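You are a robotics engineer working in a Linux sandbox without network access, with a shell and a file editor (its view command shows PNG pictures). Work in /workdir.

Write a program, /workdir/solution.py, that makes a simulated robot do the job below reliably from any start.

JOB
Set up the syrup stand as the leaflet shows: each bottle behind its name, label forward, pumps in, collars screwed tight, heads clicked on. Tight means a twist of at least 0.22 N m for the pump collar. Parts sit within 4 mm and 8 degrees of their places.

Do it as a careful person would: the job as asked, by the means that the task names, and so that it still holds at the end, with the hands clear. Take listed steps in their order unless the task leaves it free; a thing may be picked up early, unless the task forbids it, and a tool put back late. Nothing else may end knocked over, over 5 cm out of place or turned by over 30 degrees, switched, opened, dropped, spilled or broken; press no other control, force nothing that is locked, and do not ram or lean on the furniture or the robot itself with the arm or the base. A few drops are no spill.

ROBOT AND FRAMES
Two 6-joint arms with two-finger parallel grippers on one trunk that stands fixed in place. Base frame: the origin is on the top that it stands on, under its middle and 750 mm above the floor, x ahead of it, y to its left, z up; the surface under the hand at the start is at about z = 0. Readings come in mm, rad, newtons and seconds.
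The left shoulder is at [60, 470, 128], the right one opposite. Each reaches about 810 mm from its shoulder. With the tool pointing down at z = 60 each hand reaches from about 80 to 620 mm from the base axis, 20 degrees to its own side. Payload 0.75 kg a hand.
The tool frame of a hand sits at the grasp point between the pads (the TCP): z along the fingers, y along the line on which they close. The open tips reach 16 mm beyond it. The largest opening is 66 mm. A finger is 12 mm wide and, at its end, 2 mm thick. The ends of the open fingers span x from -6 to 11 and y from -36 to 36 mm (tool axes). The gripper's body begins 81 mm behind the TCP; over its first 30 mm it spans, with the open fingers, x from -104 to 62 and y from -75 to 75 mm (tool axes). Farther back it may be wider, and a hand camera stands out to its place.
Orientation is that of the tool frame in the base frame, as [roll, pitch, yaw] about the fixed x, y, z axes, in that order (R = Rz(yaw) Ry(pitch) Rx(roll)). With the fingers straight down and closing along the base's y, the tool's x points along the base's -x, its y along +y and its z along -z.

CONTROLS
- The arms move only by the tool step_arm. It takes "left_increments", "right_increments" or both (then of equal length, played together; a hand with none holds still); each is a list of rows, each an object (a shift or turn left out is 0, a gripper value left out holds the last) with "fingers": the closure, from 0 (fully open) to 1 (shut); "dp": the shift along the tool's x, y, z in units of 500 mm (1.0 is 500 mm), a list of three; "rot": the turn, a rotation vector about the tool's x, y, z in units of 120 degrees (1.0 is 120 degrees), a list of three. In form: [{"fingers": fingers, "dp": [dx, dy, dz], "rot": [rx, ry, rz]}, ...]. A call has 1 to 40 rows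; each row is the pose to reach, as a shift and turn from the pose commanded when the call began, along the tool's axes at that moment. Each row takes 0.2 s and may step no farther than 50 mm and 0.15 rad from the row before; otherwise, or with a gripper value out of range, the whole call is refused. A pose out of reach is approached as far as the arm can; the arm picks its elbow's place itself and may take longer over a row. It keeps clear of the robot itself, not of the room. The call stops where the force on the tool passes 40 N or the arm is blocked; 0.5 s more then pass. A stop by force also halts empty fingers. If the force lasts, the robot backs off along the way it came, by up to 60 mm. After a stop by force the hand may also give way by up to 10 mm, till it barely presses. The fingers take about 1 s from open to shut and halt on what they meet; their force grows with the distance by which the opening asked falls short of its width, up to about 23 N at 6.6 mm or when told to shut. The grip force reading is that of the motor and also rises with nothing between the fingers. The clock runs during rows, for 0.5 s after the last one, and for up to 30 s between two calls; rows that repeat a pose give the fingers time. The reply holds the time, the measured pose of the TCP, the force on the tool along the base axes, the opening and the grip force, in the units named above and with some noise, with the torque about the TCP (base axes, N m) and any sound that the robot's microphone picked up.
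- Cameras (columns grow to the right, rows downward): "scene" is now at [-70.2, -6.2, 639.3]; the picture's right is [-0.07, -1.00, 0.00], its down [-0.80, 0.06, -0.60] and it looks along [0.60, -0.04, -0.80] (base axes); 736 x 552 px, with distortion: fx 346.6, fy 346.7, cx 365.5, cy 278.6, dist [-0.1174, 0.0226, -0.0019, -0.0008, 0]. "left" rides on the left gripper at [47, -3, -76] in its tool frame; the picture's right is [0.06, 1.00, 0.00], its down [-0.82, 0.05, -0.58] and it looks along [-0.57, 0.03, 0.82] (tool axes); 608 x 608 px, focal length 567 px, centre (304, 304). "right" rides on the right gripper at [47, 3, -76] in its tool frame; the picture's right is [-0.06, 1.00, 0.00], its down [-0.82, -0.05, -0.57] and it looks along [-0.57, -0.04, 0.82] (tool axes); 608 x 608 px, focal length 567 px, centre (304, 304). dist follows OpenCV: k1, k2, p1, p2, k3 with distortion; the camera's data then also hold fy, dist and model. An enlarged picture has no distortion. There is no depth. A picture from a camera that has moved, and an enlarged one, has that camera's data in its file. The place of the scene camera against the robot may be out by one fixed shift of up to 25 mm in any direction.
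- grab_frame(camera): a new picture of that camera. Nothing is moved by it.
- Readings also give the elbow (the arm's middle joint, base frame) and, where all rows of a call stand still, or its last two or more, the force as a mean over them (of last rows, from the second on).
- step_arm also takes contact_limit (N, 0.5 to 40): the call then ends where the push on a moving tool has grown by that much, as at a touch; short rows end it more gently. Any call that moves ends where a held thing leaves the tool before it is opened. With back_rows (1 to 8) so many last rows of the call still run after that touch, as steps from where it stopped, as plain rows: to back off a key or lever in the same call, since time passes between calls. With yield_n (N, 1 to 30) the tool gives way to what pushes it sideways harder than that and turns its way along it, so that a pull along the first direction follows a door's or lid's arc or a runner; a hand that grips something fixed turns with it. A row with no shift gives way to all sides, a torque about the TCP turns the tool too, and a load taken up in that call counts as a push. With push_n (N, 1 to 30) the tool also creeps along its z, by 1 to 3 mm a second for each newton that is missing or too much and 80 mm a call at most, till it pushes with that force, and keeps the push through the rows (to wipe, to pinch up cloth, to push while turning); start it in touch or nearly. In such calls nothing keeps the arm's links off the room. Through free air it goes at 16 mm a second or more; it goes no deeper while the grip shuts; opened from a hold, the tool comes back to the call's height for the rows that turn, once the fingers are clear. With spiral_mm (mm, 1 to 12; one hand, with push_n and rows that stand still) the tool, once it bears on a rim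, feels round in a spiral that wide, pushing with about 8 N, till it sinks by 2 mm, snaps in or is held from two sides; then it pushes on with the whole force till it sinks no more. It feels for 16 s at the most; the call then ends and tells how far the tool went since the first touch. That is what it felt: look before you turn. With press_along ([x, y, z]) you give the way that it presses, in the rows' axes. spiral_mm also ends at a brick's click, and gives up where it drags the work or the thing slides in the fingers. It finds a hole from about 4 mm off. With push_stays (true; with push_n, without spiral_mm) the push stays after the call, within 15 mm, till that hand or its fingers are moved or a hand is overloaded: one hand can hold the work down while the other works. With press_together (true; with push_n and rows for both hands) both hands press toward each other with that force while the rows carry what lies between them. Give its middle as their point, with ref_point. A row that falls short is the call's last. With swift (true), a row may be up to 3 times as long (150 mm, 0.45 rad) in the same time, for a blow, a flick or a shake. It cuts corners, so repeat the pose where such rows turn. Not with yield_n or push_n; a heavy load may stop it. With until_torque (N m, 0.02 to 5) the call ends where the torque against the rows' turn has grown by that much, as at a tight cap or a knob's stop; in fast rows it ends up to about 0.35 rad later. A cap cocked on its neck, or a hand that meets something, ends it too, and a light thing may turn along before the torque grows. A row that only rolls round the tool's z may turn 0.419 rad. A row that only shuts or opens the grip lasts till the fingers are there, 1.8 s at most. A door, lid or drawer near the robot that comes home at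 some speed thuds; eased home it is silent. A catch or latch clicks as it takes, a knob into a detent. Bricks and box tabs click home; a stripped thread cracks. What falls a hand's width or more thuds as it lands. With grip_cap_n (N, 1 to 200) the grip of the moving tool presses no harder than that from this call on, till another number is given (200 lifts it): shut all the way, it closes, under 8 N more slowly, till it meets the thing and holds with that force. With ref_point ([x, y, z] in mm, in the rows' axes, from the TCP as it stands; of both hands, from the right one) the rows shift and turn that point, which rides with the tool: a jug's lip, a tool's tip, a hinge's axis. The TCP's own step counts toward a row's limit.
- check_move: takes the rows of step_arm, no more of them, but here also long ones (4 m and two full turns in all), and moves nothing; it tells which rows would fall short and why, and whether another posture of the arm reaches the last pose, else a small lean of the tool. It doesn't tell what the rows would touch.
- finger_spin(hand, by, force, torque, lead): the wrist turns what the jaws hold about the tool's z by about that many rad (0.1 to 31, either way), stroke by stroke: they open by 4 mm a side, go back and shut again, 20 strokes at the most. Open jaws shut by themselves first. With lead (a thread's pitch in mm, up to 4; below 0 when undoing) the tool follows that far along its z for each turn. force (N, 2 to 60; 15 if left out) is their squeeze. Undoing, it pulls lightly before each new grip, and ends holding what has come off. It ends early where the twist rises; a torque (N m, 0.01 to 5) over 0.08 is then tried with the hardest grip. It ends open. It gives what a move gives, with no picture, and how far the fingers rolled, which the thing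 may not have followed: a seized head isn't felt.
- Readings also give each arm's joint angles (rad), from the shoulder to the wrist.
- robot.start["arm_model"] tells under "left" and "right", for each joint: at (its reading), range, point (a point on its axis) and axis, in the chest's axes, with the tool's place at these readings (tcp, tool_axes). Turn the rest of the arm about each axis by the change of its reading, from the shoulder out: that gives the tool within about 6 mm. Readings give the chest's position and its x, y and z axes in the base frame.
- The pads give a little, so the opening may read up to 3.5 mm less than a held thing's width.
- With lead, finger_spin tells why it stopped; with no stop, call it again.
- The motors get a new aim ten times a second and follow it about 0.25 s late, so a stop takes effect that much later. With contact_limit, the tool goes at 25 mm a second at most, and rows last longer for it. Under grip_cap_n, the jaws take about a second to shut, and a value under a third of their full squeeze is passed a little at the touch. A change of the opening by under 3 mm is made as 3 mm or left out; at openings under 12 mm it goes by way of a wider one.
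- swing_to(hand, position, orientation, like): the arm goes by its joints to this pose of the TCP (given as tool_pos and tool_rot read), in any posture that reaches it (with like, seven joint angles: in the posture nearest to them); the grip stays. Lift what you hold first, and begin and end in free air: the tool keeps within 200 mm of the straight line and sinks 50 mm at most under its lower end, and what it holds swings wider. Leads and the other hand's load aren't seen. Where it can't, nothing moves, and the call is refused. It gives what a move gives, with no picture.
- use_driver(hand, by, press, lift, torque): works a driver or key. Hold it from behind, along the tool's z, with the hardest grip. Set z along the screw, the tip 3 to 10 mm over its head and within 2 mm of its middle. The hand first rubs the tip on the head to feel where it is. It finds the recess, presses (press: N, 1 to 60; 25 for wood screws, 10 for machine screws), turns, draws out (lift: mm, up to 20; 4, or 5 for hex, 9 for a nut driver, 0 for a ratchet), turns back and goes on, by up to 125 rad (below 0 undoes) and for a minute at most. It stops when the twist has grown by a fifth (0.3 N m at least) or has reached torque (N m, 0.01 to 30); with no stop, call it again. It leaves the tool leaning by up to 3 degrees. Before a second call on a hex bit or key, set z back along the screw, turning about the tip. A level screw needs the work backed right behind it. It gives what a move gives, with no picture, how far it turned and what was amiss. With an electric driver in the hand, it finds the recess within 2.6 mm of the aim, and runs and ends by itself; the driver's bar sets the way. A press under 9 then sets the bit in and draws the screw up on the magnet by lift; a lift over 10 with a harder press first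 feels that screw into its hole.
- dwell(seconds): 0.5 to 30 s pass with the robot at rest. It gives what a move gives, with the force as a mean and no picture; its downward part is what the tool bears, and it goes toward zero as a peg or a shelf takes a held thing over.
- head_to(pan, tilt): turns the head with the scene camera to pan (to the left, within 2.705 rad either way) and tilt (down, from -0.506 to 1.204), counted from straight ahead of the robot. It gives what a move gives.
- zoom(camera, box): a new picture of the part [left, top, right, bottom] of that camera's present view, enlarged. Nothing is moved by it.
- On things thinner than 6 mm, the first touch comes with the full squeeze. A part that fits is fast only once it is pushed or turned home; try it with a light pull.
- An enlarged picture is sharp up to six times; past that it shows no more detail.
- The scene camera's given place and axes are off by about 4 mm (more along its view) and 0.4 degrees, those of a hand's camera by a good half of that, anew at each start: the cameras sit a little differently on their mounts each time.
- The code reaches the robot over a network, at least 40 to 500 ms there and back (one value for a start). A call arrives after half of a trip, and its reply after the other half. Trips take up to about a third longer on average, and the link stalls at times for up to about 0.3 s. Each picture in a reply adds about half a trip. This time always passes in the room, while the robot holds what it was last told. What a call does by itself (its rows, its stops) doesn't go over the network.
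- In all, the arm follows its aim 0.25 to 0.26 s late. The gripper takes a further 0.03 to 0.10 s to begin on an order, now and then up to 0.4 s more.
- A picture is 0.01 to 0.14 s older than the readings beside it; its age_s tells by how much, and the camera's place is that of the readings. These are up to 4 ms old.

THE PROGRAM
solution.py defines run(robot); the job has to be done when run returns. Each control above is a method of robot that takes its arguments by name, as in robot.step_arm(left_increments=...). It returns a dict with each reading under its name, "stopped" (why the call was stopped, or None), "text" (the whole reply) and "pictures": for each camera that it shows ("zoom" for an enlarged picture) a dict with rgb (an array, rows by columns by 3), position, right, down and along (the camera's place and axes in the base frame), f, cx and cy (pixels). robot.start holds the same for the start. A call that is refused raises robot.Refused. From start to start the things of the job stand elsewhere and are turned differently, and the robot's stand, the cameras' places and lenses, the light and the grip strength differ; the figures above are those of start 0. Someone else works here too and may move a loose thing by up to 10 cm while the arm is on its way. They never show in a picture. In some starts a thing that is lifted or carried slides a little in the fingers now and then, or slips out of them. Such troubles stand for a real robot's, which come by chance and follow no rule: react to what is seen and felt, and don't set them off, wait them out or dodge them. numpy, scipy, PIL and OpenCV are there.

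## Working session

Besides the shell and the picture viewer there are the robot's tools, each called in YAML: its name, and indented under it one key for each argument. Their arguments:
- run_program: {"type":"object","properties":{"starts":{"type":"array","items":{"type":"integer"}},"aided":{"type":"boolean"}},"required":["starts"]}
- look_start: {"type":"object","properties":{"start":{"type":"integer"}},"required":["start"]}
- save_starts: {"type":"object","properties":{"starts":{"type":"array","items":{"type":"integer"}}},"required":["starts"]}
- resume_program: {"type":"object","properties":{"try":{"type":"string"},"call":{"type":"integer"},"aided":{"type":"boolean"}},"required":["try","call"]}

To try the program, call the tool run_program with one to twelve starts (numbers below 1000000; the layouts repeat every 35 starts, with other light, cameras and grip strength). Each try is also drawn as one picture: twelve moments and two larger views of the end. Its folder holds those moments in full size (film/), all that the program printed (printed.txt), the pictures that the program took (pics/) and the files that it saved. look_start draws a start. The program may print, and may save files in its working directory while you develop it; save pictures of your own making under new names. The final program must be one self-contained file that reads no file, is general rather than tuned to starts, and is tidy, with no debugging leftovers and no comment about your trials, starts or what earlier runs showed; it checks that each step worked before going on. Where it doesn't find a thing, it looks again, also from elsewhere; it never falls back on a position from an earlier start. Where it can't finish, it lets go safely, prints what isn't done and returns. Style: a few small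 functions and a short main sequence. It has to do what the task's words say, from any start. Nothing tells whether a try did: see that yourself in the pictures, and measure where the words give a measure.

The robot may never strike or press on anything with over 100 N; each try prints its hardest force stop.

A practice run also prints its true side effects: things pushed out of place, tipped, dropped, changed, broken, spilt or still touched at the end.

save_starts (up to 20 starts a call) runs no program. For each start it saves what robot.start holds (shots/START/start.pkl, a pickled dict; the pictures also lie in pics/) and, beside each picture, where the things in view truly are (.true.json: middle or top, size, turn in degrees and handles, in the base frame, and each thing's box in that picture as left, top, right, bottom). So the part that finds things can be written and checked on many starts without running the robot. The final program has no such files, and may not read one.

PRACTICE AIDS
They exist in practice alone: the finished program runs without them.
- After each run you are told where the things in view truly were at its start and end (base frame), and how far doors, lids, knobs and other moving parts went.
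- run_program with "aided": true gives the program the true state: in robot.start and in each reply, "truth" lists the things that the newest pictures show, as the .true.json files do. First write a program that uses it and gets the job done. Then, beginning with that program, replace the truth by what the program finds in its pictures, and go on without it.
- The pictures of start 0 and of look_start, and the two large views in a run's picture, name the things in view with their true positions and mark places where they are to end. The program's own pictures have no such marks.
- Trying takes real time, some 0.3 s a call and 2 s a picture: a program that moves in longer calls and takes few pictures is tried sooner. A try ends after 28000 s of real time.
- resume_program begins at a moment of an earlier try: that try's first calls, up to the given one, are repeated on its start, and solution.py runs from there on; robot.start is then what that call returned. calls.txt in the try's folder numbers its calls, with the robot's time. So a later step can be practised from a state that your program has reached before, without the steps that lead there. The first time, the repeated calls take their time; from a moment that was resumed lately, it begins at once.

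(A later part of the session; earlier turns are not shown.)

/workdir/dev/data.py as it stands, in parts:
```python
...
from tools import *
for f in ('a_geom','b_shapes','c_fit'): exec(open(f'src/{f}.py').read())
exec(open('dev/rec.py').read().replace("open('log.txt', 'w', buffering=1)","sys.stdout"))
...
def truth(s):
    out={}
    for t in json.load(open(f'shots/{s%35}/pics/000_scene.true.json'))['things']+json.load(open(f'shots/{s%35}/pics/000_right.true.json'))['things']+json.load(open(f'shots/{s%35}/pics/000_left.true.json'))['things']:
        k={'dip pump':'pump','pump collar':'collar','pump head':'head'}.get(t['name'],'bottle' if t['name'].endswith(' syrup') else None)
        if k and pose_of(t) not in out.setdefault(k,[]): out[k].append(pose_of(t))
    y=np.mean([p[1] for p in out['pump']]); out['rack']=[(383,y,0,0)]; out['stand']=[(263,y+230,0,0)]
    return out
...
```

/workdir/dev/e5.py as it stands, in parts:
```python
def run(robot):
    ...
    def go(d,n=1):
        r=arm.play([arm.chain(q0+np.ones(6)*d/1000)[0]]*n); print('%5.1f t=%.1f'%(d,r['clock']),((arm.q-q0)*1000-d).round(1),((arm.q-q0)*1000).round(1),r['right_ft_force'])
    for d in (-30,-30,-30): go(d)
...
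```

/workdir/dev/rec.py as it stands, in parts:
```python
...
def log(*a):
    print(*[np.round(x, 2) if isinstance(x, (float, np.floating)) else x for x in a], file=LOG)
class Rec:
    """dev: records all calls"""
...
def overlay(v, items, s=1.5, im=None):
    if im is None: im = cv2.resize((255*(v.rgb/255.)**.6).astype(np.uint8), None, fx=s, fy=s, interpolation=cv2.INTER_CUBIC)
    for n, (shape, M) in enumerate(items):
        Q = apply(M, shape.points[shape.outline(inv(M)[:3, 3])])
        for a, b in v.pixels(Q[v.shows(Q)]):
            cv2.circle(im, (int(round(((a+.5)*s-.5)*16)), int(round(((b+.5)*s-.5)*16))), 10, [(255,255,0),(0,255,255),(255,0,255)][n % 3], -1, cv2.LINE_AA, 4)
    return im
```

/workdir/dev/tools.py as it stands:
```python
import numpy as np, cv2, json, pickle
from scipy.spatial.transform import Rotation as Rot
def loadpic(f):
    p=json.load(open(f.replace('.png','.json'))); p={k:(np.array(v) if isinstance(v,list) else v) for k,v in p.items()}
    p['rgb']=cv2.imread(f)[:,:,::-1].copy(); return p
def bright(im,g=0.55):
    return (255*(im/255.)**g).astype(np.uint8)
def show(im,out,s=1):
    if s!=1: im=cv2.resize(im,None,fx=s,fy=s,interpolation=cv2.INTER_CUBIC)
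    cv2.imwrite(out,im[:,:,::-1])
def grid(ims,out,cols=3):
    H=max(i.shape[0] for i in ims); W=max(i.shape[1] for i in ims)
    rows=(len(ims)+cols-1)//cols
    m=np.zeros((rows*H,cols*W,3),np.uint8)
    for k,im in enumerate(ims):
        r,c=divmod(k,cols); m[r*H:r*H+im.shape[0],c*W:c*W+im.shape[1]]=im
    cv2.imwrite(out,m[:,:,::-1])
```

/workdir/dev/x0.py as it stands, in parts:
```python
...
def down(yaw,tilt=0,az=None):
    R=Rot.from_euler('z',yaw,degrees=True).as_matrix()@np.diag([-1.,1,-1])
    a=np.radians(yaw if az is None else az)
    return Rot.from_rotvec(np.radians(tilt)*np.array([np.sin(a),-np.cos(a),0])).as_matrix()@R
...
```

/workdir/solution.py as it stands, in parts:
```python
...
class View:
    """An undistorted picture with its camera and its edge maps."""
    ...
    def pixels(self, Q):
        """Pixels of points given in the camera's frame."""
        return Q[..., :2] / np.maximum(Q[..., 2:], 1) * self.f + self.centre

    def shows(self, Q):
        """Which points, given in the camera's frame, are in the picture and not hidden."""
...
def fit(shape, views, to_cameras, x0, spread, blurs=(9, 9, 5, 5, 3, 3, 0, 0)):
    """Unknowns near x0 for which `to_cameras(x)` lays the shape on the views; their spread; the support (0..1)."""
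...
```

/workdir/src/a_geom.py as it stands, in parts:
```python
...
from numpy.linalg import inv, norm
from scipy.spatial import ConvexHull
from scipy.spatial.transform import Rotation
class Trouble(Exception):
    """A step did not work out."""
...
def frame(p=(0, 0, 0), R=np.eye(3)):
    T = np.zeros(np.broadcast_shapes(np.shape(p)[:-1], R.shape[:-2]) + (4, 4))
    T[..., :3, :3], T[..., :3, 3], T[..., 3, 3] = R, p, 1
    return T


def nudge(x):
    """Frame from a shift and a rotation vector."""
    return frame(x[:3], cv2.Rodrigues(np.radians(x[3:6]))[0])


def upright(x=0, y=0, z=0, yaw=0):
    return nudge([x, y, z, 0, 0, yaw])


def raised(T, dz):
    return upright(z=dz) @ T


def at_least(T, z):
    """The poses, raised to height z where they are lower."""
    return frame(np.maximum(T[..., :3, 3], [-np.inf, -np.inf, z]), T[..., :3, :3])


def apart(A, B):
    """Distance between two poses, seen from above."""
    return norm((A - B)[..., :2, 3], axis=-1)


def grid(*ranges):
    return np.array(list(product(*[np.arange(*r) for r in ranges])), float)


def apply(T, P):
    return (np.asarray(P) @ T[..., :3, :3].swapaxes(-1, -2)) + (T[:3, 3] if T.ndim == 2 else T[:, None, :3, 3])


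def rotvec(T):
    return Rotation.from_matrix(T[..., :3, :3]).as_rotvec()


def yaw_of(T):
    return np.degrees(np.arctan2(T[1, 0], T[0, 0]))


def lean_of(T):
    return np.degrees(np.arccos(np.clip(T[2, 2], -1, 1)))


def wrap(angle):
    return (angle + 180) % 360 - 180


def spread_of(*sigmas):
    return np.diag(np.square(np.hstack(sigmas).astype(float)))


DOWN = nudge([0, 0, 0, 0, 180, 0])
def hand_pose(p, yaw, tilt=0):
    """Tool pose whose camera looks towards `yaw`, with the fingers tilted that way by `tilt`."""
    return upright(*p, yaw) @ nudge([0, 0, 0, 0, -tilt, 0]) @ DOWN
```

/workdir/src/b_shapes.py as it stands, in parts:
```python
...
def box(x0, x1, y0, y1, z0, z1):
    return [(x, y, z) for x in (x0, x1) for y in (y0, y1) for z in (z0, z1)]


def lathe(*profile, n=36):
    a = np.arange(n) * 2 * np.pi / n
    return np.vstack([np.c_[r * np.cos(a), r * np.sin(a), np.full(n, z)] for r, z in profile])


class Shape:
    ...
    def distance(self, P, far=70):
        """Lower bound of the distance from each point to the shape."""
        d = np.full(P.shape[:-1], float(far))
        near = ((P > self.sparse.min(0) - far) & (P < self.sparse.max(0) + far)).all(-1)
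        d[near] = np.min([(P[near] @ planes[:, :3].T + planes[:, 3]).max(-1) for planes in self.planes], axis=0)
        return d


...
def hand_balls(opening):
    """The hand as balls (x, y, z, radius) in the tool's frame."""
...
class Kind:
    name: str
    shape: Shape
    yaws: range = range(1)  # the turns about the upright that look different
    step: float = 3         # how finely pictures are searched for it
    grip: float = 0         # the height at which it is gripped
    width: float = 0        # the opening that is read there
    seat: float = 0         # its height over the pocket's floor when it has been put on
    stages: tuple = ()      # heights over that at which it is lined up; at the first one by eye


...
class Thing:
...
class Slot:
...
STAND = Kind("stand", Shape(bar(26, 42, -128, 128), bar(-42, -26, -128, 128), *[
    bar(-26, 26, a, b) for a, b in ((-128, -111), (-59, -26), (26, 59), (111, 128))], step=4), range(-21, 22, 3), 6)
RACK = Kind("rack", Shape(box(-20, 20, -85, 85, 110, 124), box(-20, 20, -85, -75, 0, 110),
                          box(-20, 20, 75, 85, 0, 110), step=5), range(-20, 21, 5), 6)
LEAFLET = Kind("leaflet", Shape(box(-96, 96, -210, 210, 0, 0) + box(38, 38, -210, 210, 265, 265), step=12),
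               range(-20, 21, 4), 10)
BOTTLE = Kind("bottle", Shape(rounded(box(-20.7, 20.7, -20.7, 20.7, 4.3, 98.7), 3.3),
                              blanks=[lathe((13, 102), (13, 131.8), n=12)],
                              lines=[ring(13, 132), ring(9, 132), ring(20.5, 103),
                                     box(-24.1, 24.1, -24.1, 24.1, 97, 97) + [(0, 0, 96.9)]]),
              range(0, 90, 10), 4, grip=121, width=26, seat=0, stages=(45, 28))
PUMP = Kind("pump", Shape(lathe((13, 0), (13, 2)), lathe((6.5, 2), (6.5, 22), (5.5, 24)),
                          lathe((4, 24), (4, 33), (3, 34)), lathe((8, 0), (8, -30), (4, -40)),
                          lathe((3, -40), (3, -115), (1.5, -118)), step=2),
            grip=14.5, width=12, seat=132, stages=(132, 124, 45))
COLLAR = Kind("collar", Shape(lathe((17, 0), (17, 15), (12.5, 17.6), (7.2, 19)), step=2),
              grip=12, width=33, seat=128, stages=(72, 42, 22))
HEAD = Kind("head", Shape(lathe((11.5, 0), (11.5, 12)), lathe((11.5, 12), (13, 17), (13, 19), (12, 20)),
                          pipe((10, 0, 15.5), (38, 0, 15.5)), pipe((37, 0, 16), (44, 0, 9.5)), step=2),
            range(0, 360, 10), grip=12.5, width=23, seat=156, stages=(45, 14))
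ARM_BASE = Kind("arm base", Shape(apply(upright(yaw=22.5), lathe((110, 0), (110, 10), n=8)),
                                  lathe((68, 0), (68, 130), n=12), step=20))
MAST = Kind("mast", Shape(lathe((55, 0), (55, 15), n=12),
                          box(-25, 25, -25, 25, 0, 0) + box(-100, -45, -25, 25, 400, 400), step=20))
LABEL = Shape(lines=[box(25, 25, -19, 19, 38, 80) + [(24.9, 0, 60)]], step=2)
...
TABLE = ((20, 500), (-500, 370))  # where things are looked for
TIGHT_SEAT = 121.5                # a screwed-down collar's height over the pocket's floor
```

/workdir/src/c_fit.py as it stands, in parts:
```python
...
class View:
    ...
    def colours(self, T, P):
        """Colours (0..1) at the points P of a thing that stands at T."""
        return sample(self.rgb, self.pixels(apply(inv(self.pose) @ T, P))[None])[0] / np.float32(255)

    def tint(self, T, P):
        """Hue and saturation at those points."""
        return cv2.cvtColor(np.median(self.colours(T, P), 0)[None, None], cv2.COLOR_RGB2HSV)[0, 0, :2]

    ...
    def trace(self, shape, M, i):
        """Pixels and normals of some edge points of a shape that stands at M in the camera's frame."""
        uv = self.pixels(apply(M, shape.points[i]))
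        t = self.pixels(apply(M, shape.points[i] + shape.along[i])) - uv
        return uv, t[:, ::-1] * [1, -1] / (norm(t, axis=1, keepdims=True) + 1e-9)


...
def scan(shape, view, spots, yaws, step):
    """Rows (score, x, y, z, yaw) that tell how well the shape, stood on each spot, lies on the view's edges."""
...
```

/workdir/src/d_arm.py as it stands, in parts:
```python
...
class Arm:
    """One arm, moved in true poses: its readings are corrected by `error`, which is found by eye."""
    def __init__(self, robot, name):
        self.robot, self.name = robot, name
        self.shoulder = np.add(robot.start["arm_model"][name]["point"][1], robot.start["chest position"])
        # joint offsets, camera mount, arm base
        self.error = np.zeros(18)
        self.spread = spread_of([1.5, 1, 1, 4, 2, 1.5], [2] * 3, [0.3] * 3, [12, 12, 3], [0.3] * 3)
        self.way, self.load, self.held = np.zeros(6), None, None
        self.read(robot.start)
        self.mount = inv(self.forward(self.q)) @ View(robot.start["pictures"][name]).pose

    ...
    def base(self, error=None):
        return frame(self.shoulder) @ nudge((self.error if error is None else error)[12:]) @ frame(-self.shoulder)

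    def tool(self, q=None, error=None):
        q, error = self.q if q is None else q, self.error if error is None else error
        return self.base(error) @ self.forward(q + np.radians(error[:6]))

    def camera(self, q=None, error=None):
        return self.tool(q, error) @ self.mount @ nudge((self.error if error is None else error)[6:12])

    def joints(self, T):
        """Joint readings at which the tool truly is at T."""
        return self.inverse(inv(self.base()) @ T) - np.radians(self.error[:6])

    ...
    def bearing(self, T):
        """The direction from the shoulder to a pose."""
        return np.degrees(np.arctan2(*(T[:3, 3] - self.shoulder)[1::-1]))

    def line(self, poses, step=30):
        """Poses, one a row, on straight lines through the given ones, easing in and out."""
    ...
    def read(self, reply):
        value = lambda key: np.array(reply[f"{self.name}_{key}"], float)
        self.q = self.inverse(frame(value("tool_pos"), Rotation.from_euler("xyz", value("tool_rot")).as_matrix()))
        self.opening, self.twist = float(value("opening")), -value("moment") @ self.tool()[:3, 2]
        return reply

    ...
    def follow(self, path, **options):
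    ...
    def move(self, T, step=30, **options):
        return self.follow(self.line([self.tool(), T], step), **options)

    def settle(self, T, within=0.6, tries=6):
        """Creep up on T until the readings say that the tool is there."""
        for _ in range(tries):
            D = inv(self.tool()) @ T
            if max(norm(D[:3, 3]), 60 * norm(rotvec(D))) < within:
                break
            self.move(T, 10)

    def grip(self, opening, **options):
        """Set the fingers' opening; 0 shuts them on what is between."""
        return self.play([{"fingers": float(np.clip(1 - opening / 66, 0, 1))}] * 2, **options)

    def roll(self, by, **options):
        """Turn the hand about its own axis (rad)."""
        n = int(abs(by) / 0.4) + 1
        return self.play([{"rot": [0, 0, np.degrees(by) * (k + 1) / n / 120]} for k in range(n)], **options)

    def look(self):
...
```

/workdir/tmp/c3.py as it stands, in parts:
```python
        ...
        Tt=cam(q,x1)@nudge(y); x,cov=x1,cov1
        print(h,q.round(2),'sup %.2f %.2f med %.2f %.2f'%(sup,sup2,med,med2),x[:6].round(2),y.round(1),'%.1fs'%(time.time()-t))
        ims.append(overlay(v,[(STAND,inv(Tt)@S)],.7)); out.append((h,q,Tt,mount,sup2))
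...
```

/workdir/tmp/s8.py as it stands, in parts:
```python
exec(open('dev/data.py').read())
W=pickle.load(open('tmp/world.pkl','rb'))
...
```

```bash
cd /workdir; python3 - <<'E'
s=open('/workdir/src/b_shapes.py').read()
s=s.replace('''    grip: float = 0 ''','''    sure: float = 0.62      # the least match that counts as found
    grip: float = 0 ''')
s=s.replace("grip=12, width=33","sure=0.73, grip=12, width=33").replace("range(0, 360, 10), grip=12.5","range(0, 360, 10), sure=0.73, grip=12.5")
open('/workdir/src/b_shapes.py','w').write(s)
E
cat > src/e_cell.py <<'E'


# ---------------------------------------------------------------- knowing where things are

FIXED = 0.01  # the spread of what is not to be fitted


class Eyes:
    """What is on the table, in a frame whose heights count from the stand's foot."""

    def __init__(self, robot):
        self.robot, self.arms = robot, [Arm(robot, "left"), Arm(robot, "right")]
        self.things, self.slots, self.sunk, self.scene, self.stand = [], [], 0, None, None

    def others(self, *skip):
        """Shapes and poses of everything known but `skip`, the robot's own feet included."""
        feet = [(ARM_BASE.shape, arm.base() @ upright(*arm.shoulder[:2])) for arm in self.arms]
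        return feet + [(MAST.shape, upright())] + [(t.kind.shape, t.pose) for t in self.things if t not in skip]

    def loose(self, kind):
        placed = [part for slot in self.slots for part in slot.parts]
        return [t for t in self.things if t.kind is kind and t not in placed]

    def missing(self, kind):
        return 3 - sum(t.kind is kind for t in self.things)

    def seat(self, slot, height=0):
        """A pose over a pocket's floor, with x towards the name plate."""
        return self.stand.pose @ upright(0, slot.y, 10 + height, 180)

    def zoom(self, corners):
        """An enlarged scene picture that takes in the given points."""
        uv = self.scene.pixels(apply(inv(self.scene.pose), corners))
        limits = np.r_[uv.min(0).clip(0), np.minimum(uv.max(0), self.scene.rgb.shape[1::-1])]
        view = View(self.robot.zoom(camera="scene", box=[int(x) for x in limits])["pictures"]["zoom"])
        view.pose = raised(view.pose, -self.sunk)
        return view

    def locate(self, view, thing, sigmas, shape=None, **options):
        """The pose near the thing's own that matches the view best, and its support; turns are about its grip."""
        view.blockers, grip = self.others(thing), upright(z=thing.kind.grip)
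        if len(thing.kind.yaws) == 1:
            sigmas = (*sigmas[:5], FIXED)
        moved = lambda x: thing.pose @ grip @ nudge(x) @ inv(grip)
        x, _, support = fit(shape or thing.kind.shape, view, lambda x: inv(view.pose) @ moved(x),
                            np.zeros(6), spread_of(sigmas), **options)
        return moved(x), support

    def in_sight(self, view, thing, points):
        view.blockers = self.others(thing)
        return view.shows(apply(inv(view.pose) @ thing.pose, points)).mean() > 0.7

    def find(self, kind, views, count, area=TABLE):
        """Add the best matches for things of a kind that stand on the table, `count` at the most."""
        found, top = [], [0, 0, 0.75 * kind.shape.sparse[:, 2].max()]
        for view in views:
            view.blockers, spots = self.others(), grid(*[(*side, kind.step) for side in area], (1,))
            spots = spots[view.shows(apply(inv(view.pose), spots + top))]
            rows = scan(kind.shape, view, spots, kind.yaws, kind.step)
            for score, *spot, yaw in rows[np.argsort(-rows[:, 0])][:400]:
                if score < kind.sure - 0.1:
                    break
                view.blockers, thing = self.others(), Thing(kind, upright(*spot, yaw))
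                if all(apart(t.pose, thing.pose) > 25 + kind.width for t in found) \
                        and view.shows(apply(inv(view.pose), [np.add(spot, top)]))[0]:
                    thing.pose, support = self.locate(view, thing, (kind.step, kind.step, 1.5, FIXED, FIXED, 4))
                    thing.quality = (score + support) / 2 * self.colour_fits(view, thing)
                    found.append(thing)
                    if thing.quality > kind.sure:
                        self.things.append(thing)
        best = sorted((t for t in found if t in self.things), key=lambda t: -t.quality)[:count]
        self.things = [t for t in self.things if t not in found] + best
        return best

    @staticmethod
    def colour_fits(view, thing):
        """Note a bottle's hue; a collar has to be golden."""
        if thing.kind is BOTTLE:
            thing.hue = view.tint(thing.pose, box(-20, 20, -20, 20, 101, 101) + box(-23, 23, -18, 18, 99, 99))[0]
        if thing.kind is COLLAR:
            hue, saturation = view.tint(thing.pose, lathe((11, 18), (14, 16), n=12))
            return 28 < hue < 85 and saturation > 0.22
        return True

    def read_faces(self, view, bottle):
        """Note for each face that shows how much it looks like the label: a pale, sharp-edged field under a band."""
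        patch = grid((25, 26), (-14, 15, 2), (44, 93, 2))
        for yaw in range(0, 360, 90):
            eye = apply(inv(bottle.pose @ upright(yaw=yaw)), view.pose[:3, 3]) - (25, 0, 60)
            points = apply(upright(yaw=yaw), patch)
            if eye[0] > 0.2 * norm(eye) and self.in_sight(view, bottle, points):
                face = inv(view.pose) @ bottle.pose @ upright(yaw=yaw)
                pale = np.log(view.colours(bottle.pose, points).min(1) + 0.04)
                contrast = np.median(pale[patch[:, 2] < 77]) - np.percentile(pale[patch[:, 2] > 77], 25)
                _, _, support = fit(LABEL, view, lambda x: face @ nudge(x), np.zeros(6),
                                    spread_of(0.5, 0.7, 0.7, [FIXED] * 3), ())
                bottle.faces[yaw] = max(support * min(contrast / 0.7, 1), bottle.faces.get(yaw, 0))

    def find_furniture(self):
        """Find the stand, which sets the heights and names the slots, the rack with its pumps, and the leaflet."""
        self.robot.head_to(pan=0, tilt=1.05)
        self.scene = View(self.robot.grab_frame(camera="scene")["pictures"]["scene"])
        whole = self.zoom(box(0, 650, -520, 400, 0, 270))
        if not self.find(STAND, [whole], 1):
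            raise Trouble("the stand is not to be seen")
        self.stand = self.things[-1]
        close = self.zoom(apply(self.stand.pose, box(-60, 60, -150, 150, 0, 34)))
        pose, _ = self.locate(close, self.stand, (5, 5, 12, FIXED, FIXED, 1))
        self.slots = [Slot(y, close.tint(pose, grid((-42, -41), (y + 23, y + 30), (14, 24)))[0]) for y in (-85, 0, 85)]
        self.sunk = pose[2, 3]
        self.stand.pose, whole.pose = raised(pose, -self.sunk), raised(whole.pose, -self.sunk)
        self.find(LEAFLET, [whole], 1, ((400, 700), (-330, 330)))
        if not self.find(RACK, [whole], 1):
            raise Trouble("the rack is not to be seen")
        self.things += [Thing(PUMP, self.things[-1].pose @ upright(0, y, 124)) for y in (-55, 0, 55)]

    def find_parts(self):
        """Forget the loose parts that have gone from their places and look for all that are missing."""
        views = [self.zoom(box(*TABLE[0], *side, 0, 140)) for side in ((-70, TABLE[1][1]), (TABLE[1][0], -40))]
        for kind in (BOTTLE, COLLAR, HEAD):
            for thing in self.loose(kind):
                seen = [view for view in views if self.in_sight(view, thing, kind.shape.sparse)]
                if seen and max(self.locate(view, thing, (2, 2, 2, FIXED, FIXED, 2))[1] for view in seen) < 0.62:
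                    self.things.remove(thing)
        for kind in (BOTTLE, COLLAR, HEAD):
            if self.missing(kind):
                self.find(kind, views, self.missing(kind))


# ---------------------------------------------------------------- planning moves

CRUISE, HOVER, BLOCKED = 215, 45, 1e4  # the hand's least height under way; its distance for a last look; a cost
TILTS, YAWS = np.array([0, 15, -15, 30, -30, 45]), np.arange(0, 360, 15)
GAP = 24                               # how much wider than a part the fingers open


def grasps(kind):
    """Tool poses in a part's frame, for each tilt and yaw; the fingers leave a head's spout free."""
    yaws = YAWS[np.abs((YAWS + 90) % 180 - 90) <= 30] if kind is HEAD else YAWS
    return np.array([[hand_pose([0, 0, kind.grip], yaw, tilt) @ upright(z=-8) for yaw in yaws] for tilt in TILTS])


class Cell(Eyes):
    """The two arms among the things."""

    def cost(self, arm, poses, opening, skip=(), loaded=False, margin=22):
        """A penalty for each tool pose that comes near a thing or the end of a joint."""
        balls = hand_balls(opening)
        if loaded:
            balls = np.vstack([balls, np.pad(apply(arm.held, arm.load.kind.shape.sparse), ((0, 0), (0, 1)))])
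        P = apply(poses, balls[:, :3])
        gap = np.min([(shape.distance(apply(inv(T), P)) - balls[:, 3]).min(1)
                      for shape, T in self.others(arm.load, *skip)], 0)
        room = arm.room(poses)
        return (np.square(np.maximum(margin - gap, 0)) / 15 + np.square(np.maximum(0.35 - room, 0)) * 300
                + BLOCKED * ((gap < 0.5) | (room < 0)))

    def site_cost(self, arm, kind, site, G):
        """The penalty for taking or leaving a part at `site` with each of the grasps G."""
        T = (site @ G).reshape(-1, 4, 4)
        own = [t for t in self.things if t.kind.grip and apart(t.pose, site) < 15]
        poses = (T, T @ upright(z=-HOVER), at_least(raised(T, kind.stages[0]), CRUISE))
        return sum(self.cost(arm, P, kind.width + GAP, own) for P in poses).reshape(G.shape[:-2])

    def plan(self, thing, start, goal):
        """Cost, arm and grasp of the best way for one hand to bring a part from start to goal."""
        options, G = [], grasps(thing.kind)
        for arm in self.arms:
            take, leave = (self.site_cost(arm, thing.kind, site, G) for site in (start, goal))
            if len(thing.kind.yaws) == 1:
                leave = leave.min(1, keepdims=True)
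            total = take + leave + 0.8 * np.abs(TILTS)[:, None]
            options.append((total.min(), arm, G.reshape(-1, 4, 4)[total.argmin()]))
        return min(options, key=lambda option: option[0])

    def halfway(self, thing, goal):
        """Cost and pose of the best free place on the table for passing a part from hand to hand."""
        spots = grid((130, 431, 20), (-160, 161, 20), (10, 11))
        free = np.min([shape.distance(apply(inv(T), spots)) for shape, T in self.others(thing)], 0) > 52
        spots = sorted(spots[free], key=lambda p: max(norm(p - arm.shoulder) for arm in self.arms))[:5]
        sites = [upright(x, y, 0, yaw) for x, y, _ in spots for yaw in (180, 135, 225)]
        costs = [self.plan(thing, thing.pose, site)[0] + self.plan(thing, site, goal)[0] for site in sites]
        return (min(costs), sites[np.argmin(costs)]) if sites else (BLOCKED, None)

    def route(self, arm, T):
        """The best path to T: up, across, by way of one more point if need be, and down."""
        start, options = arm.tool(), []
        low = arm.load and arm.load.kind is BOTTLE
        floor = max(start[2, 3], T[2, 3]) if low else CRUISE
        direct = arm.line([start, T])
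        middle = direct[len(direct) // 2]
        shifts = sorted(grid((-180, 181, 45), (-180, 181, 45)), key=norm)
        for shift, z in product(shifts, floor + np.array([0, 15, 45, 90])):
            detour = norm(shift) + z - floor
            if options and min(cost for cost, _ in options) < detour / 3:
                continue
            via = [upright(*shift) @ middle] if shift.any() else []
            path = arm.line([start, *at_least(np.array([start, *via, T]), z), T])
            options.append((self.cost(arm, path, arm.opening, loaded=bool(arm.load)).sum() + detour / 3, path))
        cost, path = min(options, key=lambda option: option[0])
        if cost > BLOCKED:
            raise Trouble(f"there is no free way for the {arm.name} hand")
        return path

    def park(self, *arms):
        for arm in arms or self.arms:
            T = hand_pose([320, np.sign(arm.shoulder[1]) * 480, 280], 0)
            if apart(arm.tool(), T) > 30 or arm.tool()[2, 3] < 250:
                arm.follow(self.route(arm, T))

    def travel(self, arm, T):
        self.park(*[other for other in self.arms if other is not arm])
        if arm.follow(self.route(arm, T))["stopped"] or norm((arm.tool() - T)[:3, 3]) > 20:
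            raise Trouble(f"the {arm.name} hand was stopped on its way")

    def observe(self, point, yaw, tilt=0, arms=None):
        """Look at a point with a hand's camera, as nearly towards `yaw` as the arms allow."""
        options, turns = [], grid((-90, 91, 15), (-30, 46, 15))
        for arm in arms or self.arms:
            poses = np.array([hand_pose([0, 0, CRUISE], yaw + turn, lean) for turn, lean in turns])
            eye, axis = (poses @ arm.mount)[:, :3, 3], (poses @ arm.mount)[:, :3, 2]
            poses[:, :3, 3] += point - eye - axis * (point[2] - eye[:, 2:]) / axis[:, 2:]
            cost = self.cost(arm, poses, 66, margin=40) + 0.5 * np.abs(turns - (0, tilt)).sum(1)
            options.append((cost.min(), arm, poses[cost.argmin()]))
        _, arm, T = min(options, key=lambda option: option[0])
        self.travel(arm, T)
        return arm.look()

    def calibrate(self, arm):
        """Learn how far the arm's readings are off, from views of the stand."""
        side, good = np.sign(arm.shoulder[1]), 0
        for turn, tilt, along in ((0, 0, 40), (65, 0, 0), (20, 15, 60), (-45, 30, 40), (-25, -15, 0), (-110, 0, 60)):
            point = apply(self.stand.pose, [0, side * along, 20])
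            view = self.observe(point, arm.bearing(self.stand.pose) + side * turn, tilt, [arm])
            view.blockers = self.others(self.stand)
            *found, support = fit(STAND.shape, view, lambda error: inv(arm.camera(view.q, error)) @ self.stand.pose,
                                  arm.error, arm.spread + spread_of([0.03] * 6, [0] * 12))
            if support > 0.6:
                arm.error, arm.spread, good = *found, good + 1
        if good < 3:
            raise Trouble(f"the {arm.name} hand's camera does not make out the stand")

    def survey(self):
        self.park()
        self.find_parts()

    def seek(self, kind):
        """The loose parts of a kind; if some are missing, they are looked for with the hands' cameras too."""
        for point in grid((400, 100, -130), (-400, 330, 140), (10, 11)):
            if self.missing(kind) and kind is not PUMP:
                arm = self.arms[int(point[1] < 0)]
                self.find(kind, [self.observe(point, arm.bearing(frame(point)), arms=[arm])], self.missing(kind))
        if not self.loose(kind):
            raise Trouble(f"no {kind.name} is to be found")
        return self.loose(kind)
E
cat > src/f_job.py <<'E'


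# ---------------------------------------------------------------- handling

def sight(cell, arm, thing, sigmas):
    """Correct a thing's pose by a look from the hand; forget a loose one that is not there."""
    pose, support = cell.locate(arm.look(), thing, sigmas)
    if support < 0.45:
        if thing.kind is not PUMP and thing in cell.loose(thing.kind):
            cell.things.remove(thing)
        raise Trouble(f"a {thing.kind.name} is not where it should be")
    thing.pose = pose


def gauge(cell, arm):
    """Check that the hand still holds its part and measure how; gives the picture."""
    if abs(arm.opening - arm.load.kind.width) > 4:
        raise Trouble(f"a {arm.load.kind.name} has slipped from the fingers")
    view = arm.look()
    pose, support = cell.locate(view, arm.load, (1.5, 1.5, 1.5, 1, 1.5, 2))
    if support > 0.45:
        arm.load.pose, arm.held = pose, inv(arm.tool(view.q)) @ pose
    return view


def close_in(cell, arm, thing, grasp):
    """From just above, bring the open fingers round a thing."""
    sight(cell, arm, thing, (4, 4, 2, FIXED, FIXED, 4))
    T = thing.pose @ grasp
    if arm.follow(arm.line([arm.tool(), T @ upright(z=-28), T], 8), contact_limit=12)["stopped"]:
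        raise Trouble(f"the fingers met something on their way to a {thing.kind.name}")
    sight(cell, arm, thing, (1.5, 1.5, 1, FIXED, FIXED, 2))
    arm.settle(thing.pose @ grasp, 1.3, 3)


def pick(cell, thing, goal):
    """Lift a part with the hand and grasp that suit its goal; gives the arm."""
    cost, arm, grasp = cell.plan(thing, thing.pose, goal)
    if cost > BLOCKED:
        raise Trouble(f"a {thing.kind.name} is out of reach")
    arm.grip(thing.kind.width + GAP, grip_cap_n=200)
    cell.travel(arm, thing.pose @ grasp @ upright(z=-HOVER))
    close_in(cell, arm, thing, grasp)
    held = inv(arm.tool()) @ thing.pose
    arm.grip(0)
    if abs(arm.opening - thing.kind.width) > 4:
        raise Trouble(f"the fingers missed a {thing.kind.name}")
    arm.load, arm.origin = thing, thing.pose
    arm.held = upright(y=-apply(held, [0, 0, thing.kind.grip])[1]) @ held
    arm.move(raised(arm.tool(), thing.kind.stages[0]), 15)
    gauge(cell, arm)
    return arm


def lower(arm, T, slack):
    """Go down softly to T, or till the part rests; tells whether that is within `slack` of T."""
    for _ in range(2):
        arm.move(raised(T, -3), 5, contact_limit=8)
        if arm.tool()[2, 3] - T[2, 3] < slack:
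            return True
    return False


def press(arm, T):
    """Push a head down on its stem till it snaps."""
    return "snap" in arm.move(raised(T, -25), 2, contact_limit=27)["text"]


def place(cell, arm, goal, base=None):
    """Put the held part at `goal` and let go; `base` is the thing that it goes into or onto."""
    kind = arm.load.kind
    if len(kind.yaws) == 1:
        turns = np.array([upright(yaw=yaw) for yaw in YAWS])
        cost = cell.site_cost(arm, kind, goal, turns @ inv(arm.held))
        goal = goal @ turns[np.argmin(cost + 0.03 * np.abs(wrap(YAWS + yaw_of(goal) - yaw_of(arm.load.pose))))]
    over = lambda height: raised(aim, height) @ inv(arm.held)
    for _ in range(3):
        aim = goal
        cell.travel(arm, upright(*(over(0)[:2, :2] @ PEEK.get(kind, (0, 0)))) @ over(kind.stages[0]))
        view = gauge(cell, arm)
        if base:
            pose, support = cell.locate(view, base, (1.5, 1.5, 1, FIXED, FIXED, 0.3))
            aim = pose @ inv(base.pose) @ goal if support > 0.45 else goal
        for height in kind.stages[1:]:
            arm.move(over(height), 10, contact_limit=10)
            if arm.tool()[2, 3] - over(height)[2, 3] < 5:
                arm.settle(over(height), 0.9, 4)
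        if lower(arm, over(0), 9 if kind is HEAD else 5) and (kind is not HEAD or not base or press(arm, over(0))):
            return release(arm, aim)
        arm.move(raised(arm.tool(), over(kind.stages[0])[2, 3] - arm.tool()[2, 3]), 10)
    raise Trouble(f"a {kind.name} does not go home")


PEEK = {COLLAR: (-8, 14), HEAD: (-8, 14)}  # a step aside, from where the camera sees past the held part


def release(arm, pose):
    arm.load.pose, opening, arm.load = pose, arm.load.kind.width + GAP, None
    arm.grip(opening)
    arm.move(arm.tool() @ upright(z=-HOVER), 15)


def put_on(cell, thing, slot):
    """Bring a part to its place in a slot, passing it to the other hand on the way if that serves better."""
    goal = cell.seat(slot, thing.kind.seat)
    direct = cell.plan(thing, thing.pose, goal)[0]
    if direct > 60 and thing.kind is not PUMP:
        cost, site = cell.halfway(thing, goal)
        if cost + 50 < direct:
            place(cell, pick(cell, thing, site), site)
    arm = pick(cell, thing, goal)
    place(cell, arm, goal, slot.parts[-1] if slot.parts else cell.stand)
    sight(cell, arm, thing, (1.5, 1.5, 2.5, 1, 1, 3))
    if abs(thing.pose[2, 3] - goal[2, 3]) > 4 or apart(thing.pose, goal) > 5:
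        raise Trouble(f"a {thing.kind.name} does not sit right")
    slot.parts.append(thing)


def recover(cell):
    """Put back what a hand still holds, and draw the hands clear."""
    for arm in cell.arms:
        if arm.load and abs(arm.opening - arm.load.kind.width) > 4:
            cell.things.remove(arm.load)
            arm.load = None
        if arm.load:
            place(cell, arm, arm.origin)
        elif arm.tool()[2, 3] < CRUISE:
            arm.grip(max(arm.opening + 12, 40) if arm.opening < 36 else arm.opening, grip_cap_n=200)
            arm.move(at_least(arm.tool(), CRUISE), 15)


# ---------------------------------------------------------------- the steps of the leaflet

def turn_to_label(cell, bottle):
    """Look at a bottle's faces till it is clear which has the label; its x then points that way."""
    cell.read_faces(cell.zoom(apply(bottle.pose, box(-45, 45, -45, 45, 0, 140))), bottle)
    for yaw in sorted(range(0, 360, 90), key=lambda yaw: -abs(wrap(yaw_of(bottle.pose) + yaw))):
        if max(bottle.faces.values(), default=0) < LIKE_LABEL and len(bottle.faces) < 3 and yaw not in bottle.faces:
            view = cell.observe(apply(bottle.pose, [0, 0, 70]), yaw_of(bottle.pose) + yaw + 180, 15)
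            pose, support = cell.locate(view, bottle, (4, 4, 2, FIXED, FIXED, 3))
            if support > 0.5:
                bottle.pose = pose
                cell.read_faces(view, bottle)
    yaw = max(range(0, 360, 90), key=lambda yaw: bottle.faces.get(yaw, LIKE_LABEL))
    bottle.pose = bottle.pose @ upright(yaw=yaw)
    bottle.faces = {(face - yaw) % 360: score for face, score in bottle.faces.items()}


LIKE_LABEL = 0.68


def set_bottle(cell, slot):
    bottles, slots = cell.seek(BOTTLE), [s for s in cell.slots if not s.parts]
    pairs = linear_sum_assignment([[abs(wrap(s.hue - b.hue)) for b in bottles] for s in slots])
    bottle = {slots[i]: bottles[j] for i, j in zip(*pairs)}.get(slot)
    if not bottle:
        raise Trouble("a bottle is not to be found")
    turn_to_label(cell, bottle)
    put_on(cell, bottle, slot)
    cell.survey()
    view, bottle.faces = cell.zoom(apply(bottle.pose, box(-45, 45, -45, 45, 0, 140))), {}
    bottle.pose = cell.locate(view, bottle, (1.5, 1.5, 1, FIXED, FIXED, 2))[0]
    cell.read_faces(view, bottle)
    if bottle.faces.get(0, 1) < LIKE_LABEL:
        slot.parts.remove(bottle)
        raise Trouble("a label does not face forward")


def easiest(cell, kind, slot):
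    return min(cell.seek(kind), key=lambda t: cell.plan(t, t.pose, cell.seat(slot, kind.seat))[0])


def set_pump(cell, slot):
    put_on(cell, easiest(cell, PUMP, slot), slot)


def set_collar(cell, slot):
    put_on(cell, easiest(cell, COLLAR, slot), slot)


def tighten(arm):
    """Turn on in small steps with the full grip; tells whether the twist rose well over what is asked."""
    arm.roll(0.06)
    friction = arm.twist
    arm.grip(0, grip_cap_n=200)
    for _ in range(16):
        arm.roll(0.05)
        if arm.twist - friction > 0.33:
            return True
    return False


def screw(cell, slot):
    """Run a collar down stroke by stroke with a light grip, then tighten it."""
    collar, snug = slot.parts[2], False
    straight = lambda yaw: hand_pose([0, 0, COLLAR.grip + 8], yaw)
    arm = max(cell.arms, key=lambda arm: arm.room(upright(*collar.pose[:3, 3]) @ straight(arm.bearing(collar.pose))))
    arm.grip(COLLAR.width + 18)
    cell.travel(arm, upright(*collar.pose[:3, 3]) @ straight(arm.bearing(collar.pose)) @ upright(z=-HOVER))
    collar.pose = upright(*collar.pose[:3, 3])
    close_in(cell, arm, collar, straight(arm.bearing(collar.pose)))
    for _ in range(9):
        arm.roll((-1 if snug else -2.7) - arm.q[5])
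        sight(cell, arm, collar, (1.5, 1.5, 2.5, FIXED, FIXED, FIXED))
        arm.settle(collar.pose @ straight(yaw_of(arm.tool() @ DOWN)), 1.2, 3)
        if snug and tighten(arm):
            break
        arm.grip(0, grip_cap_n=10)
        snug = bool(arm.roll(2.7 - arm.q[5], push_n=3, until_torque=0.1)["stopped"])
        arm.grip(COLLAR.width + 18)
    else:
        raise Trouble("a collar does not get tight")
    arm.grip(COLLAR.width + 18)
    arm.move(raised(arm.tool(), HOVER), 15)
    sight(cell, arm, collar, (1.5, 1.5, 2.5, 1, 1, FIXED))
    if collar.pose[2, 3] - cell.seat(slot, TIGHT_SEAT)[2, 3] > 3.5:
        raise Trouble("a collar is stuck before it is down")


def set_head(cell, slot):
    put_on(cell, easiest(cell, HEAD, slot), slot)


STEPS = {"bottle in": set_bottle, "pump in": set_pump, "collar on": set_collar, "collar tight": screw,
         "head on": set_head}


def attempt(cell, step, slot):
    """Do one step; after a mishap, clear up, look round and try again."""
    for tries_left in range(4, -1, -1):
        try:
            return step(cell, slot)
        except Trouble as trouble:
            print(f"Note: {trouble}.")
            if not tries_left:
                raise
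            recover(cell)
            cell.survey()


def run(robot):
    cell = Cell(robot)
    try:
        cell.park()
        cell.find_furniture()
        cell.find_parts()
        for arm in cell.arms:
            cell.calibrate(arm)
        cell.survey()
        for step in STEPS.values():
            for slot in cell.slots if step is set_bottle else cell.slots[::-1]:
                attempt(cell, step, slot)
                slot.done += 1
    except Trouble as trouble:
        print(f"Stopped: {trouble}. Not done:", [list(STEPS)[slot.done:] for slot in cell.slots])
        recover(cell)
    cell.park()
E
sed -i 's/^from scipy.spatial import ConvexHull/from scipy.optimize import linear_sum_assignment\nfrom scipy.spatial import ConvexHull/' src/a_geom.py
sed -i 's/self.way, self.load, self.held = np.zeros(6), None, None/self.way = np.zeros(6)\n        self.load = self.held = self.origin = None  # the part in the hand, its pose there, and where it was taken/' src/d_arm.py
cat > dev/trace.py <<'E'


import traceback
_ROBOT=[None]; _N=[0]; SAVE=True
def _p(T): return '(%.1f %.1f %.1f yaw %.0f lean %.1f)'%(*T[:3,3],yaw_of(T),lean_of(T))
def _t(T): return '(%.1f %.1f %.1f yaw %.0f tilt %.0f)'%(*T[:3,3],yaw_of(T@DOWN),lean_of(T@DOWN))
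def _at(): return '#%d t%.0f'%(_ROBOT[0].n,_ROBOT[0].clock)
def _wrap(owner,name,after=None,before=None):
    f=owner[name] if isinstance(owner,dict) else getattr(owner,name)
    def g(*a,**k):
        st=before(*a,**k) if before else None
        r=f(*a,**k)
        if after: after(r,st,*a,**k)
        return r
    if isinstance(owner,dict): owner[name]=g
    else: setattr(owner,name,g)
def _loc(r,st,cell,view,thing,sig,**k):
    D=inv(thing.pose)@r[0]; tag=''
    if hasattr(view,'q'):
        _N[0]+=1; tag='o%03d_%s'%(_N[0],thing.kind.name)
        if SAVE: cv2.imwrite(tag+'.jpg',overlay(view,[(thing.kind.shape,inv(view.pose)@r[0])],1)[:,:,::-1],[1,80])
    log('   ',_at(),'locate',tag or 'scene '+thing.kind.name,_p(r[0]),'moved',(r[0]-thing.pose)[:3,3].round(1),np.degrees(rotvec(D)).round(1),'sup %.2f'%r[1])
_wrap(Eyes,'locate',_loc)
_wrap(Eyes,'find',lambda r,st,c,kind,*a:log(_at(),'FOUND',kind.name,[(_p(t.pose),round(t.quality,2),round(t.hue)) for t in r]))
_wrap(Eyes,'read_faces',lambda r,st,c,v,b:log('   faces',{k:round(float(x),2) for k,x in b.faces.items()}))
_wrap(Eyes,'find_furniture',lambda r,st,c:log('slots',[round(s.hue) for s in c.slots],'stand',_p(c.stand.pose),'sunk',c.sunk))
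_wrap(Cell,'travel',lambda r,st,c,arm,T:log('  ',_at(),'travel',arm.name,_t(T)))
_wrap(Cell,'halfway',lambda r,st,c,t,g:log('   halfway',r[0],r[1] is not None and _p(r[1])))
_wrap(Cell,'calibrate',lambda r,st,c,arm:log('CAL',arm.name,arm.error))
_G=globals()
_wrap(_G,'fit',lambda r,st,shape,view,f,x0,*a,**k:len(x0)==18 and log('    cal sup %.2f'%r[2],r[0][:6],r[0][12:15]))
_wrap(_G,'pick',lambda arm,st,c,t,g:log('  ',_at(),'PICKED',t.kind.name,arm.name,'open',arm.opening,'grip pt',apply(arm.held,[0,0,t.kind.grip]).round(1)),lambda c,t,g:log('  ',_at(),'PICK',t.kind.name,_p(t.pose),'cost %.0f'%c.plan(t,t.pose,g)[0]))
_wrap(_G,'lower',lambda r,st,arm,T,s:log('   ',_at(),'lower',r,'off',(arm.tool()-T)[:3,3].round(1),_ROBOT[0].last[arm.name+'_ft_force']))
_wrap(_G,'press',lambda r,st,arm,T:log('   ',_at(),'press',r,'off',(arm.tool()-T)[:3,3].round(1),_ROBOT[0].last[arm.name+'_ft_force']))
_wrap(Arm,'settle',lambda r,st,arm,T,*a:log('    ',_at(),'settle',_ROBOT[0].n-st,(arm.tool()-T)[:3,3].round(1)),lambda *a:_ROBOT[0].n)
_wrap(Arm,'roll',lambda r,st,arm,by,**k:log('    ',_at(),'roll %.2f/%.2f twist %.2f z %.1f'%(arm.q[5]-st,by,arm.twist,arm.tool()[2,3])),lambda arm,*a,**k:arm.q[5])
_wrap(_G,'attempt',None,lambda c,step,slot:log('==',_at(),step.__name__,slot.y))
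_wrap(_G,'recover',None,lambda c:log('!! recover',_at(),sys.exc_info()[1]))
import sys
_run=run
def run(robot):
    _ROBOT[0]=Rec(robot)
    try: _run(_ROBOT[0])
    except Exception as e:
        log(traceback.format_exc()); print('CRASH',repr(e)[:200])
    log('END',_at())
E
sed -i "s/\[:500\])/[:110])/" dev/rec.py
cat > build.sh <<'E'
#!/bin/bash
cd /workdir
if [ "$1" = final ]; then cat src/*.py > solution.py; else cat src/*.py dev/rec.py dev/trace.py > solution.py; fi
python3 -m py_compile solution.py && wc -l solution.py
E
chmod +x build.sh; ./build.sh
```

```text
1095 solution.py
```

```bash
cd /workdir; cat > dev/plan_test.py <<'E'
import sys,glob
exec(open('dev/data.py').read().replace("('a_geom','b_shapes','c_fit')","('a_geom','b_shapes','c_fit','d_arm','e_cell','f_job')"))
class Mock:
    def __init__(s,n): s.start=pickle.load(open(f'shots/{n}/start.pkl','rb'))
def make(n):
    c=Cell(Mock(n)); tr=truth(n)
    c.stand=Thing(STAND,upright(*tr['stand'][0])); c.things=[c.stand,Thing(RACK,upright(*tr['rack'][0])),Thing(LEAFLET,upright(548,tr['stand'][0][1]))]
    for k in (BOTTLE,PUMP,COLLAR,HEAD): c.things+=[Thing(k,upright(*q)) for q in tr[k.name]]
    c.slots=[Slot(y,0) for y in (-85,0,85)]; return c
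def go(c,arm,T):
    try: path=c.route(arm,T); cost=c.cost(arm,path,arm.opening,loaded=bool(arm.load)).sum(); r='%.0f/%d'%(cost,len(path))
    except Trouble: r='NOWAY'
    arm.q=arm.joints(T); return r
def move(c,t,goal):
    cost,arm,G=c.plan(t,t.pose,goal); k=t.kind; arm.opening=k.width+GAP
    a=go(c,arm,t.pose@G@upright(z=-HOVER)); arm.q=arm.joints(raised(t.pose@G,k.stages[0])); arm.load,arm.held,arm.opening=t,inv(G),k.width
    if len(k.yaws)==1:
        turns=np.array([upright(yaw=y) for y in YAWS]); goal=goal@turns[np.argmin(c.site_cost(arm,k,goal,turns@G))]
    b=go(c,arm,raised(goal,k.stages[0])@G); t.pose=goal; arm.load=None; arm.q=arm.joints(goal@G@upright(z=-HOVER))
    return '%s%.0f t%.0f %s %s'%(arm.name[0].upper(),cost,lean_of(G@DOWN),a,b)
for n in map(int,sys.argv[1:]):
    c=make(n); t0=time.time(); print('layout',n,'stand',c.stand.pose[1,3])
    for k in (BOTTLE,PUMP,COLLAR,HEAD):
        out=[]
        for i,slot in (list(enumerate(c.slots)) if k is BOTTLE else list(enumerate(c.slots))[::-1]):
            t=c.loose(k)[-1] if k is BOTTLE else easiest(c,k,slot); goal=c.seat(slot,k.seat); s=''
            d=c.plan(t,t.pose,goal)[0]
            if d>60 and k is not PUMP:
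                cost,site=c.halfway(t,goal); s='[%.0f>%.0f] '%(d,cost)
                if cost+50<d: s+=move(c,t,site)+' @%.0f,%.0f '%tuple(site[:2,3])
            out.append(s+move(c,t,goal)); slot.parts.append(t)
        print('  ',k.name,' | '.join(out),'%.0fs'%(time.time()-t0))
E
python3 dev/plan_test.py 0 15 25 2>&1 | tail -20
```

```text
layout 0 stand -80.0
   bottle R14 t15 0/25 0/13 | L24 t30 0/18 0/20 | L1 t0 0/26 0/12 0s
   pump R33 t15 0/37 12/26 | R22 t0 0/41 33/29 | R16 t0 0/30 4/26 2s
   collar R12 t15 0/40 0/34 | R2 t0 0/34 0/17 | R7 t0 5/50 0/16 3s
   head R12 t15 0/20 0/26 | R0 t0 0/20 0/23 | [10092>10093] R10092 t0 46/43 15/32 5s
layout 15 stand -30.0
   bottle L24 t30 6/24 0/14 | L13 t15 5/28 7/40 | L0 t0 0/59 0/12 1s
   pump R43 t30 7/20 3/24 | R30 t15 0/30 2/18 | R17 t0 0/33 15/45 2s
   collar R16 t15 0/31 11/33 | R4 t0 2/39 0/17 | R53 t15 118/36 76/26 5s
   head R24 t30 0/22 0/26 | R45 t45 2/24 12/27 | [10106>10126] R10106 t15 119/45 NOWAY 10s
layout 25 stand -130.0
   bottle R24 t30 7/22 0/14 | L31 t30 10/22 0/27 | L12 t15 0/18 0/11 0s
   pump R30 t15 0/27 2/18 | R17 t0 0/33 7/37 | R16 t0 0/41 2/13 1s
   collar R0 t0 0/46 0/19 | R1 t0 0/29 0/63 | R12 t15 0/20 0/14 3s
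   head R0 t0 0/62 0/43 | R1 t0 0/23 0/23 | R2 t0 0/19 0/16 3s
```

```bash
cd /workdir; cat > tmp/p1.py <<'E'
exec(open('dev/plan_test.py').read().split('for n in map')[0])
for n,i in ((0,1),(0,0),(15,1)):
    c=make(n); c.things=[t for t in c.things if t.kind not in (BOTTLE,PUMP,COLLAR)]
    t=c.loose(HEAD)[i]; print(n,t.pose[:2,3],yaw_of(t.pose)); G=grasps(HEAD); arm=c.arms[1]
    print(np.round(c.site_cost(arm,HEAD,t.pose,G)).astype(int))
print(np.round(c.site_cost(arm,HEAD,c.seat(c.slots[0],156),G)).astype(int))
E
python3 tmp/p1.py
```

```text
0 [ 302.51 -247.3 ] -63.0
[[10123 10179 10174 10128 10133 10123 10087 10047 10128 10133]
 [10059 10063 10069 10128 20150 20169 20193 20157 10132 10097]
 [20214 20249 20243 10132 10097 10059    23 10042 10128 20150]
 [   14 10043 10059 20158 20169 20170 20256 20258 10083    19]
 [20306 20348 20258 10081    24    27 10043 10059 20158 20169]
 [   40 10091 10093 10109 20196 20287 20424 20424 10116 10073]]
0 [  68.37 -227.4 ] -109.0
[[   54 30231    89     0     0     0     0     0     0     0]
 [   95 30240 30127     0     0     2     4     3     0    17]
 [   10 30214    29     0     0     0     0     0     0     0]
 [20120 30244 30149     0     4    29 10074 10040    10    43]
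 [   51 30281 20084     1     4     6     7     9     0     4]
 [20133 30246 30185     0    14    56 20196    71    38    78]]
15 [ 339.42 -181.51] -88.0
[[20193 20247 20227 20200 20210 20193 20207 20180 20261 20210]
 [20133 10088 10080 20193 20221 20221 20240 20227 20289 20220]
 [20221 20282 20277 20206 20213 20133 10081 10067 20214 20221]
 [10093 10060 10036 20180 20191 20222 20274 20269 30260 10161]
 [20222 20382 20269 30191 10147 10093 10060 10036 20181 20191]
 [20140 10114 10079 20118 20189 20249 20424 20424 20334 20212]]
[[    0     0     0     0     0     0     0     0     0     0]
 [    0     3    11     0     0     0     0     0     0     0]
 [    0     0     0     0     0     0     3    10     0     0]
 [   20    67 20132     0     0     0     0     0     0     1]
 [    0     0     0     0     1    20    67 20132     0     0]
 [10082 30220 30426     0     0     0     0     0     0    13]]
```

```bash
cd /workdir; cat > tmp/p2.py <<'E'
exec(open('dev/plan_test.py').read().split('for n in map')[0])
def gaps(c,arm,t,G,opening):
    T=(t.pose@G).reshape(-1,4,4); balls=hand_balls(opening); g=[]
    for P in (T,T@upright(z=-20),T@upright(z=-45),at_least(T@upright(z=-45),120),at_least(T@upright(z=-45),170)):
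        X=apply(P,balls[:,:3]); d=np.min([(s.distance(apply(inv(M),X))-balls[:,3]).min(1) for s,M in c.others(t)],0)
        d=np.minimum(d,(X[...,2]-balls[:,3])[:,20:].min(1))
        g.append(np.where(arm.room(P)>0.02,d,-99))
    return np.min(g,0)
def fam(kind,lim,tilts):
    yaws=np.arange(0,360,7.5); yaws=yaws[np.abs((yaws+90)%180-90)<=lim]
    return np.array([[hand_pose([0,0,kind.grip],y,t)@upright(z=-8) for y in yaws] for t in tilts])
for n in range(35):
    c=make(n); arm=c.arms[1]
    before=list(c.things)
    after=[t for t in c.things if t.kind not in (BOTTLE,PUMP)]+[Thing(k,c.seat(s,k.seat)) for s in c.slots for k in (BOTTLE,PUMP)]
    for k in (COLLAR,HEAD):
        for t in c.loose(k):
            r=[]
            for things in (after,before):
                c.things=[x for x in things if not(k is HEAD and x.kind is COLLAR and things is after)]
                r+=[gaps(c,arm,t,fam(k,30 if k is HEAD else 90,[0,15,-15,30,-30]),k.width+24).max(),gaps(c,arm,t,fam(k,45 if k is HEAD else 90,[0,10,-10,20,-20,30,-30,45,-45]),k.width+14).max()]
            if r[0]<10: print(n,k.name,np.round(t.pose[:2,3]-[0,c.stand.pose[1,3]]),round(yaw_of(t.pose)),np.round(r))
            c.things=before
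E
python3 tmp/p2.py
```

```text
0 head [ 303. -167.] -63 [-6.  4. 13. 10.]
2 collar [ 326. -179.] 103 [2. 7. 4. 7.]
2 head [ 311. -235.] -79 [0. 6. 0. 6.]
4 collar [ 304. -173.] -172 [ 7. 16. 13. 16.]
4 head [ 320. -273.] -86 [-3.  7. -3.  7.]
6 head [ 322. -282.] -114 [ 8. 12.  8. 12.]
7 collar [ 355. -101.] -175 [ 9. 11. 11. 11.]
7 head [ 313. -189.] -110 [-3. 26. -3. 22.]
8 collar [ 445. -152.] 158 [-11. -11. -11. -11.]
8 head [ 328. -289.] -80 [-5. 18. -5. 18.]
9 head [ 321. -215.] -104 [-2.  6. -2.  6.]
10 head [ 439. -158.] -92 [-14. -11. -14. -11.]
11 head [ 323. -308.] -96 [ 9. 19.  9. 19.]
13 head [ 327. -304.] -91 [3. 8. 3. 8.]
14 head [ 331. -249.] -93 [-16.  15. -16.  15.]
15 collar [344. -87.] 168 [ 3.  8. 12. 12.]
15 head [ 339. -152.] -88 [-8. -6. -1.  2.]
18 head [ 333. -199.] -96 [-17.   1. -16.   1.]
19 collar [352. -95.] -151 [ 5. 11. 11. 12.]
21 head [ 317. -235.] -61 [ 7. 11.  7. 11.]
22 head [ 340. -284.] -96 [-10.   4. -10.   4.]
23 head [ 332. -252.] -95 [-15.  13. -15.  13.]
24 collar [ 308. -168.] -161 [-1. 18. 13. 18.]
28 head [ 306. -167.] -87 [-5. 11. 13. 12.]
30 collar [ 356. -103.] -104 [ 4. 10. 10. 12.]
31 head [ 332. -197.] 83 [-12.  11. -12.  11.]
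32 head [ 339. -190.] -108 [-17.   1. -17.   1.]
33 collar [ 318. -176.] 166 [ 2.  9.  7. 13.]
33 head [ 286. -272.] -96 [ 9. 15.  9. 15.]
```

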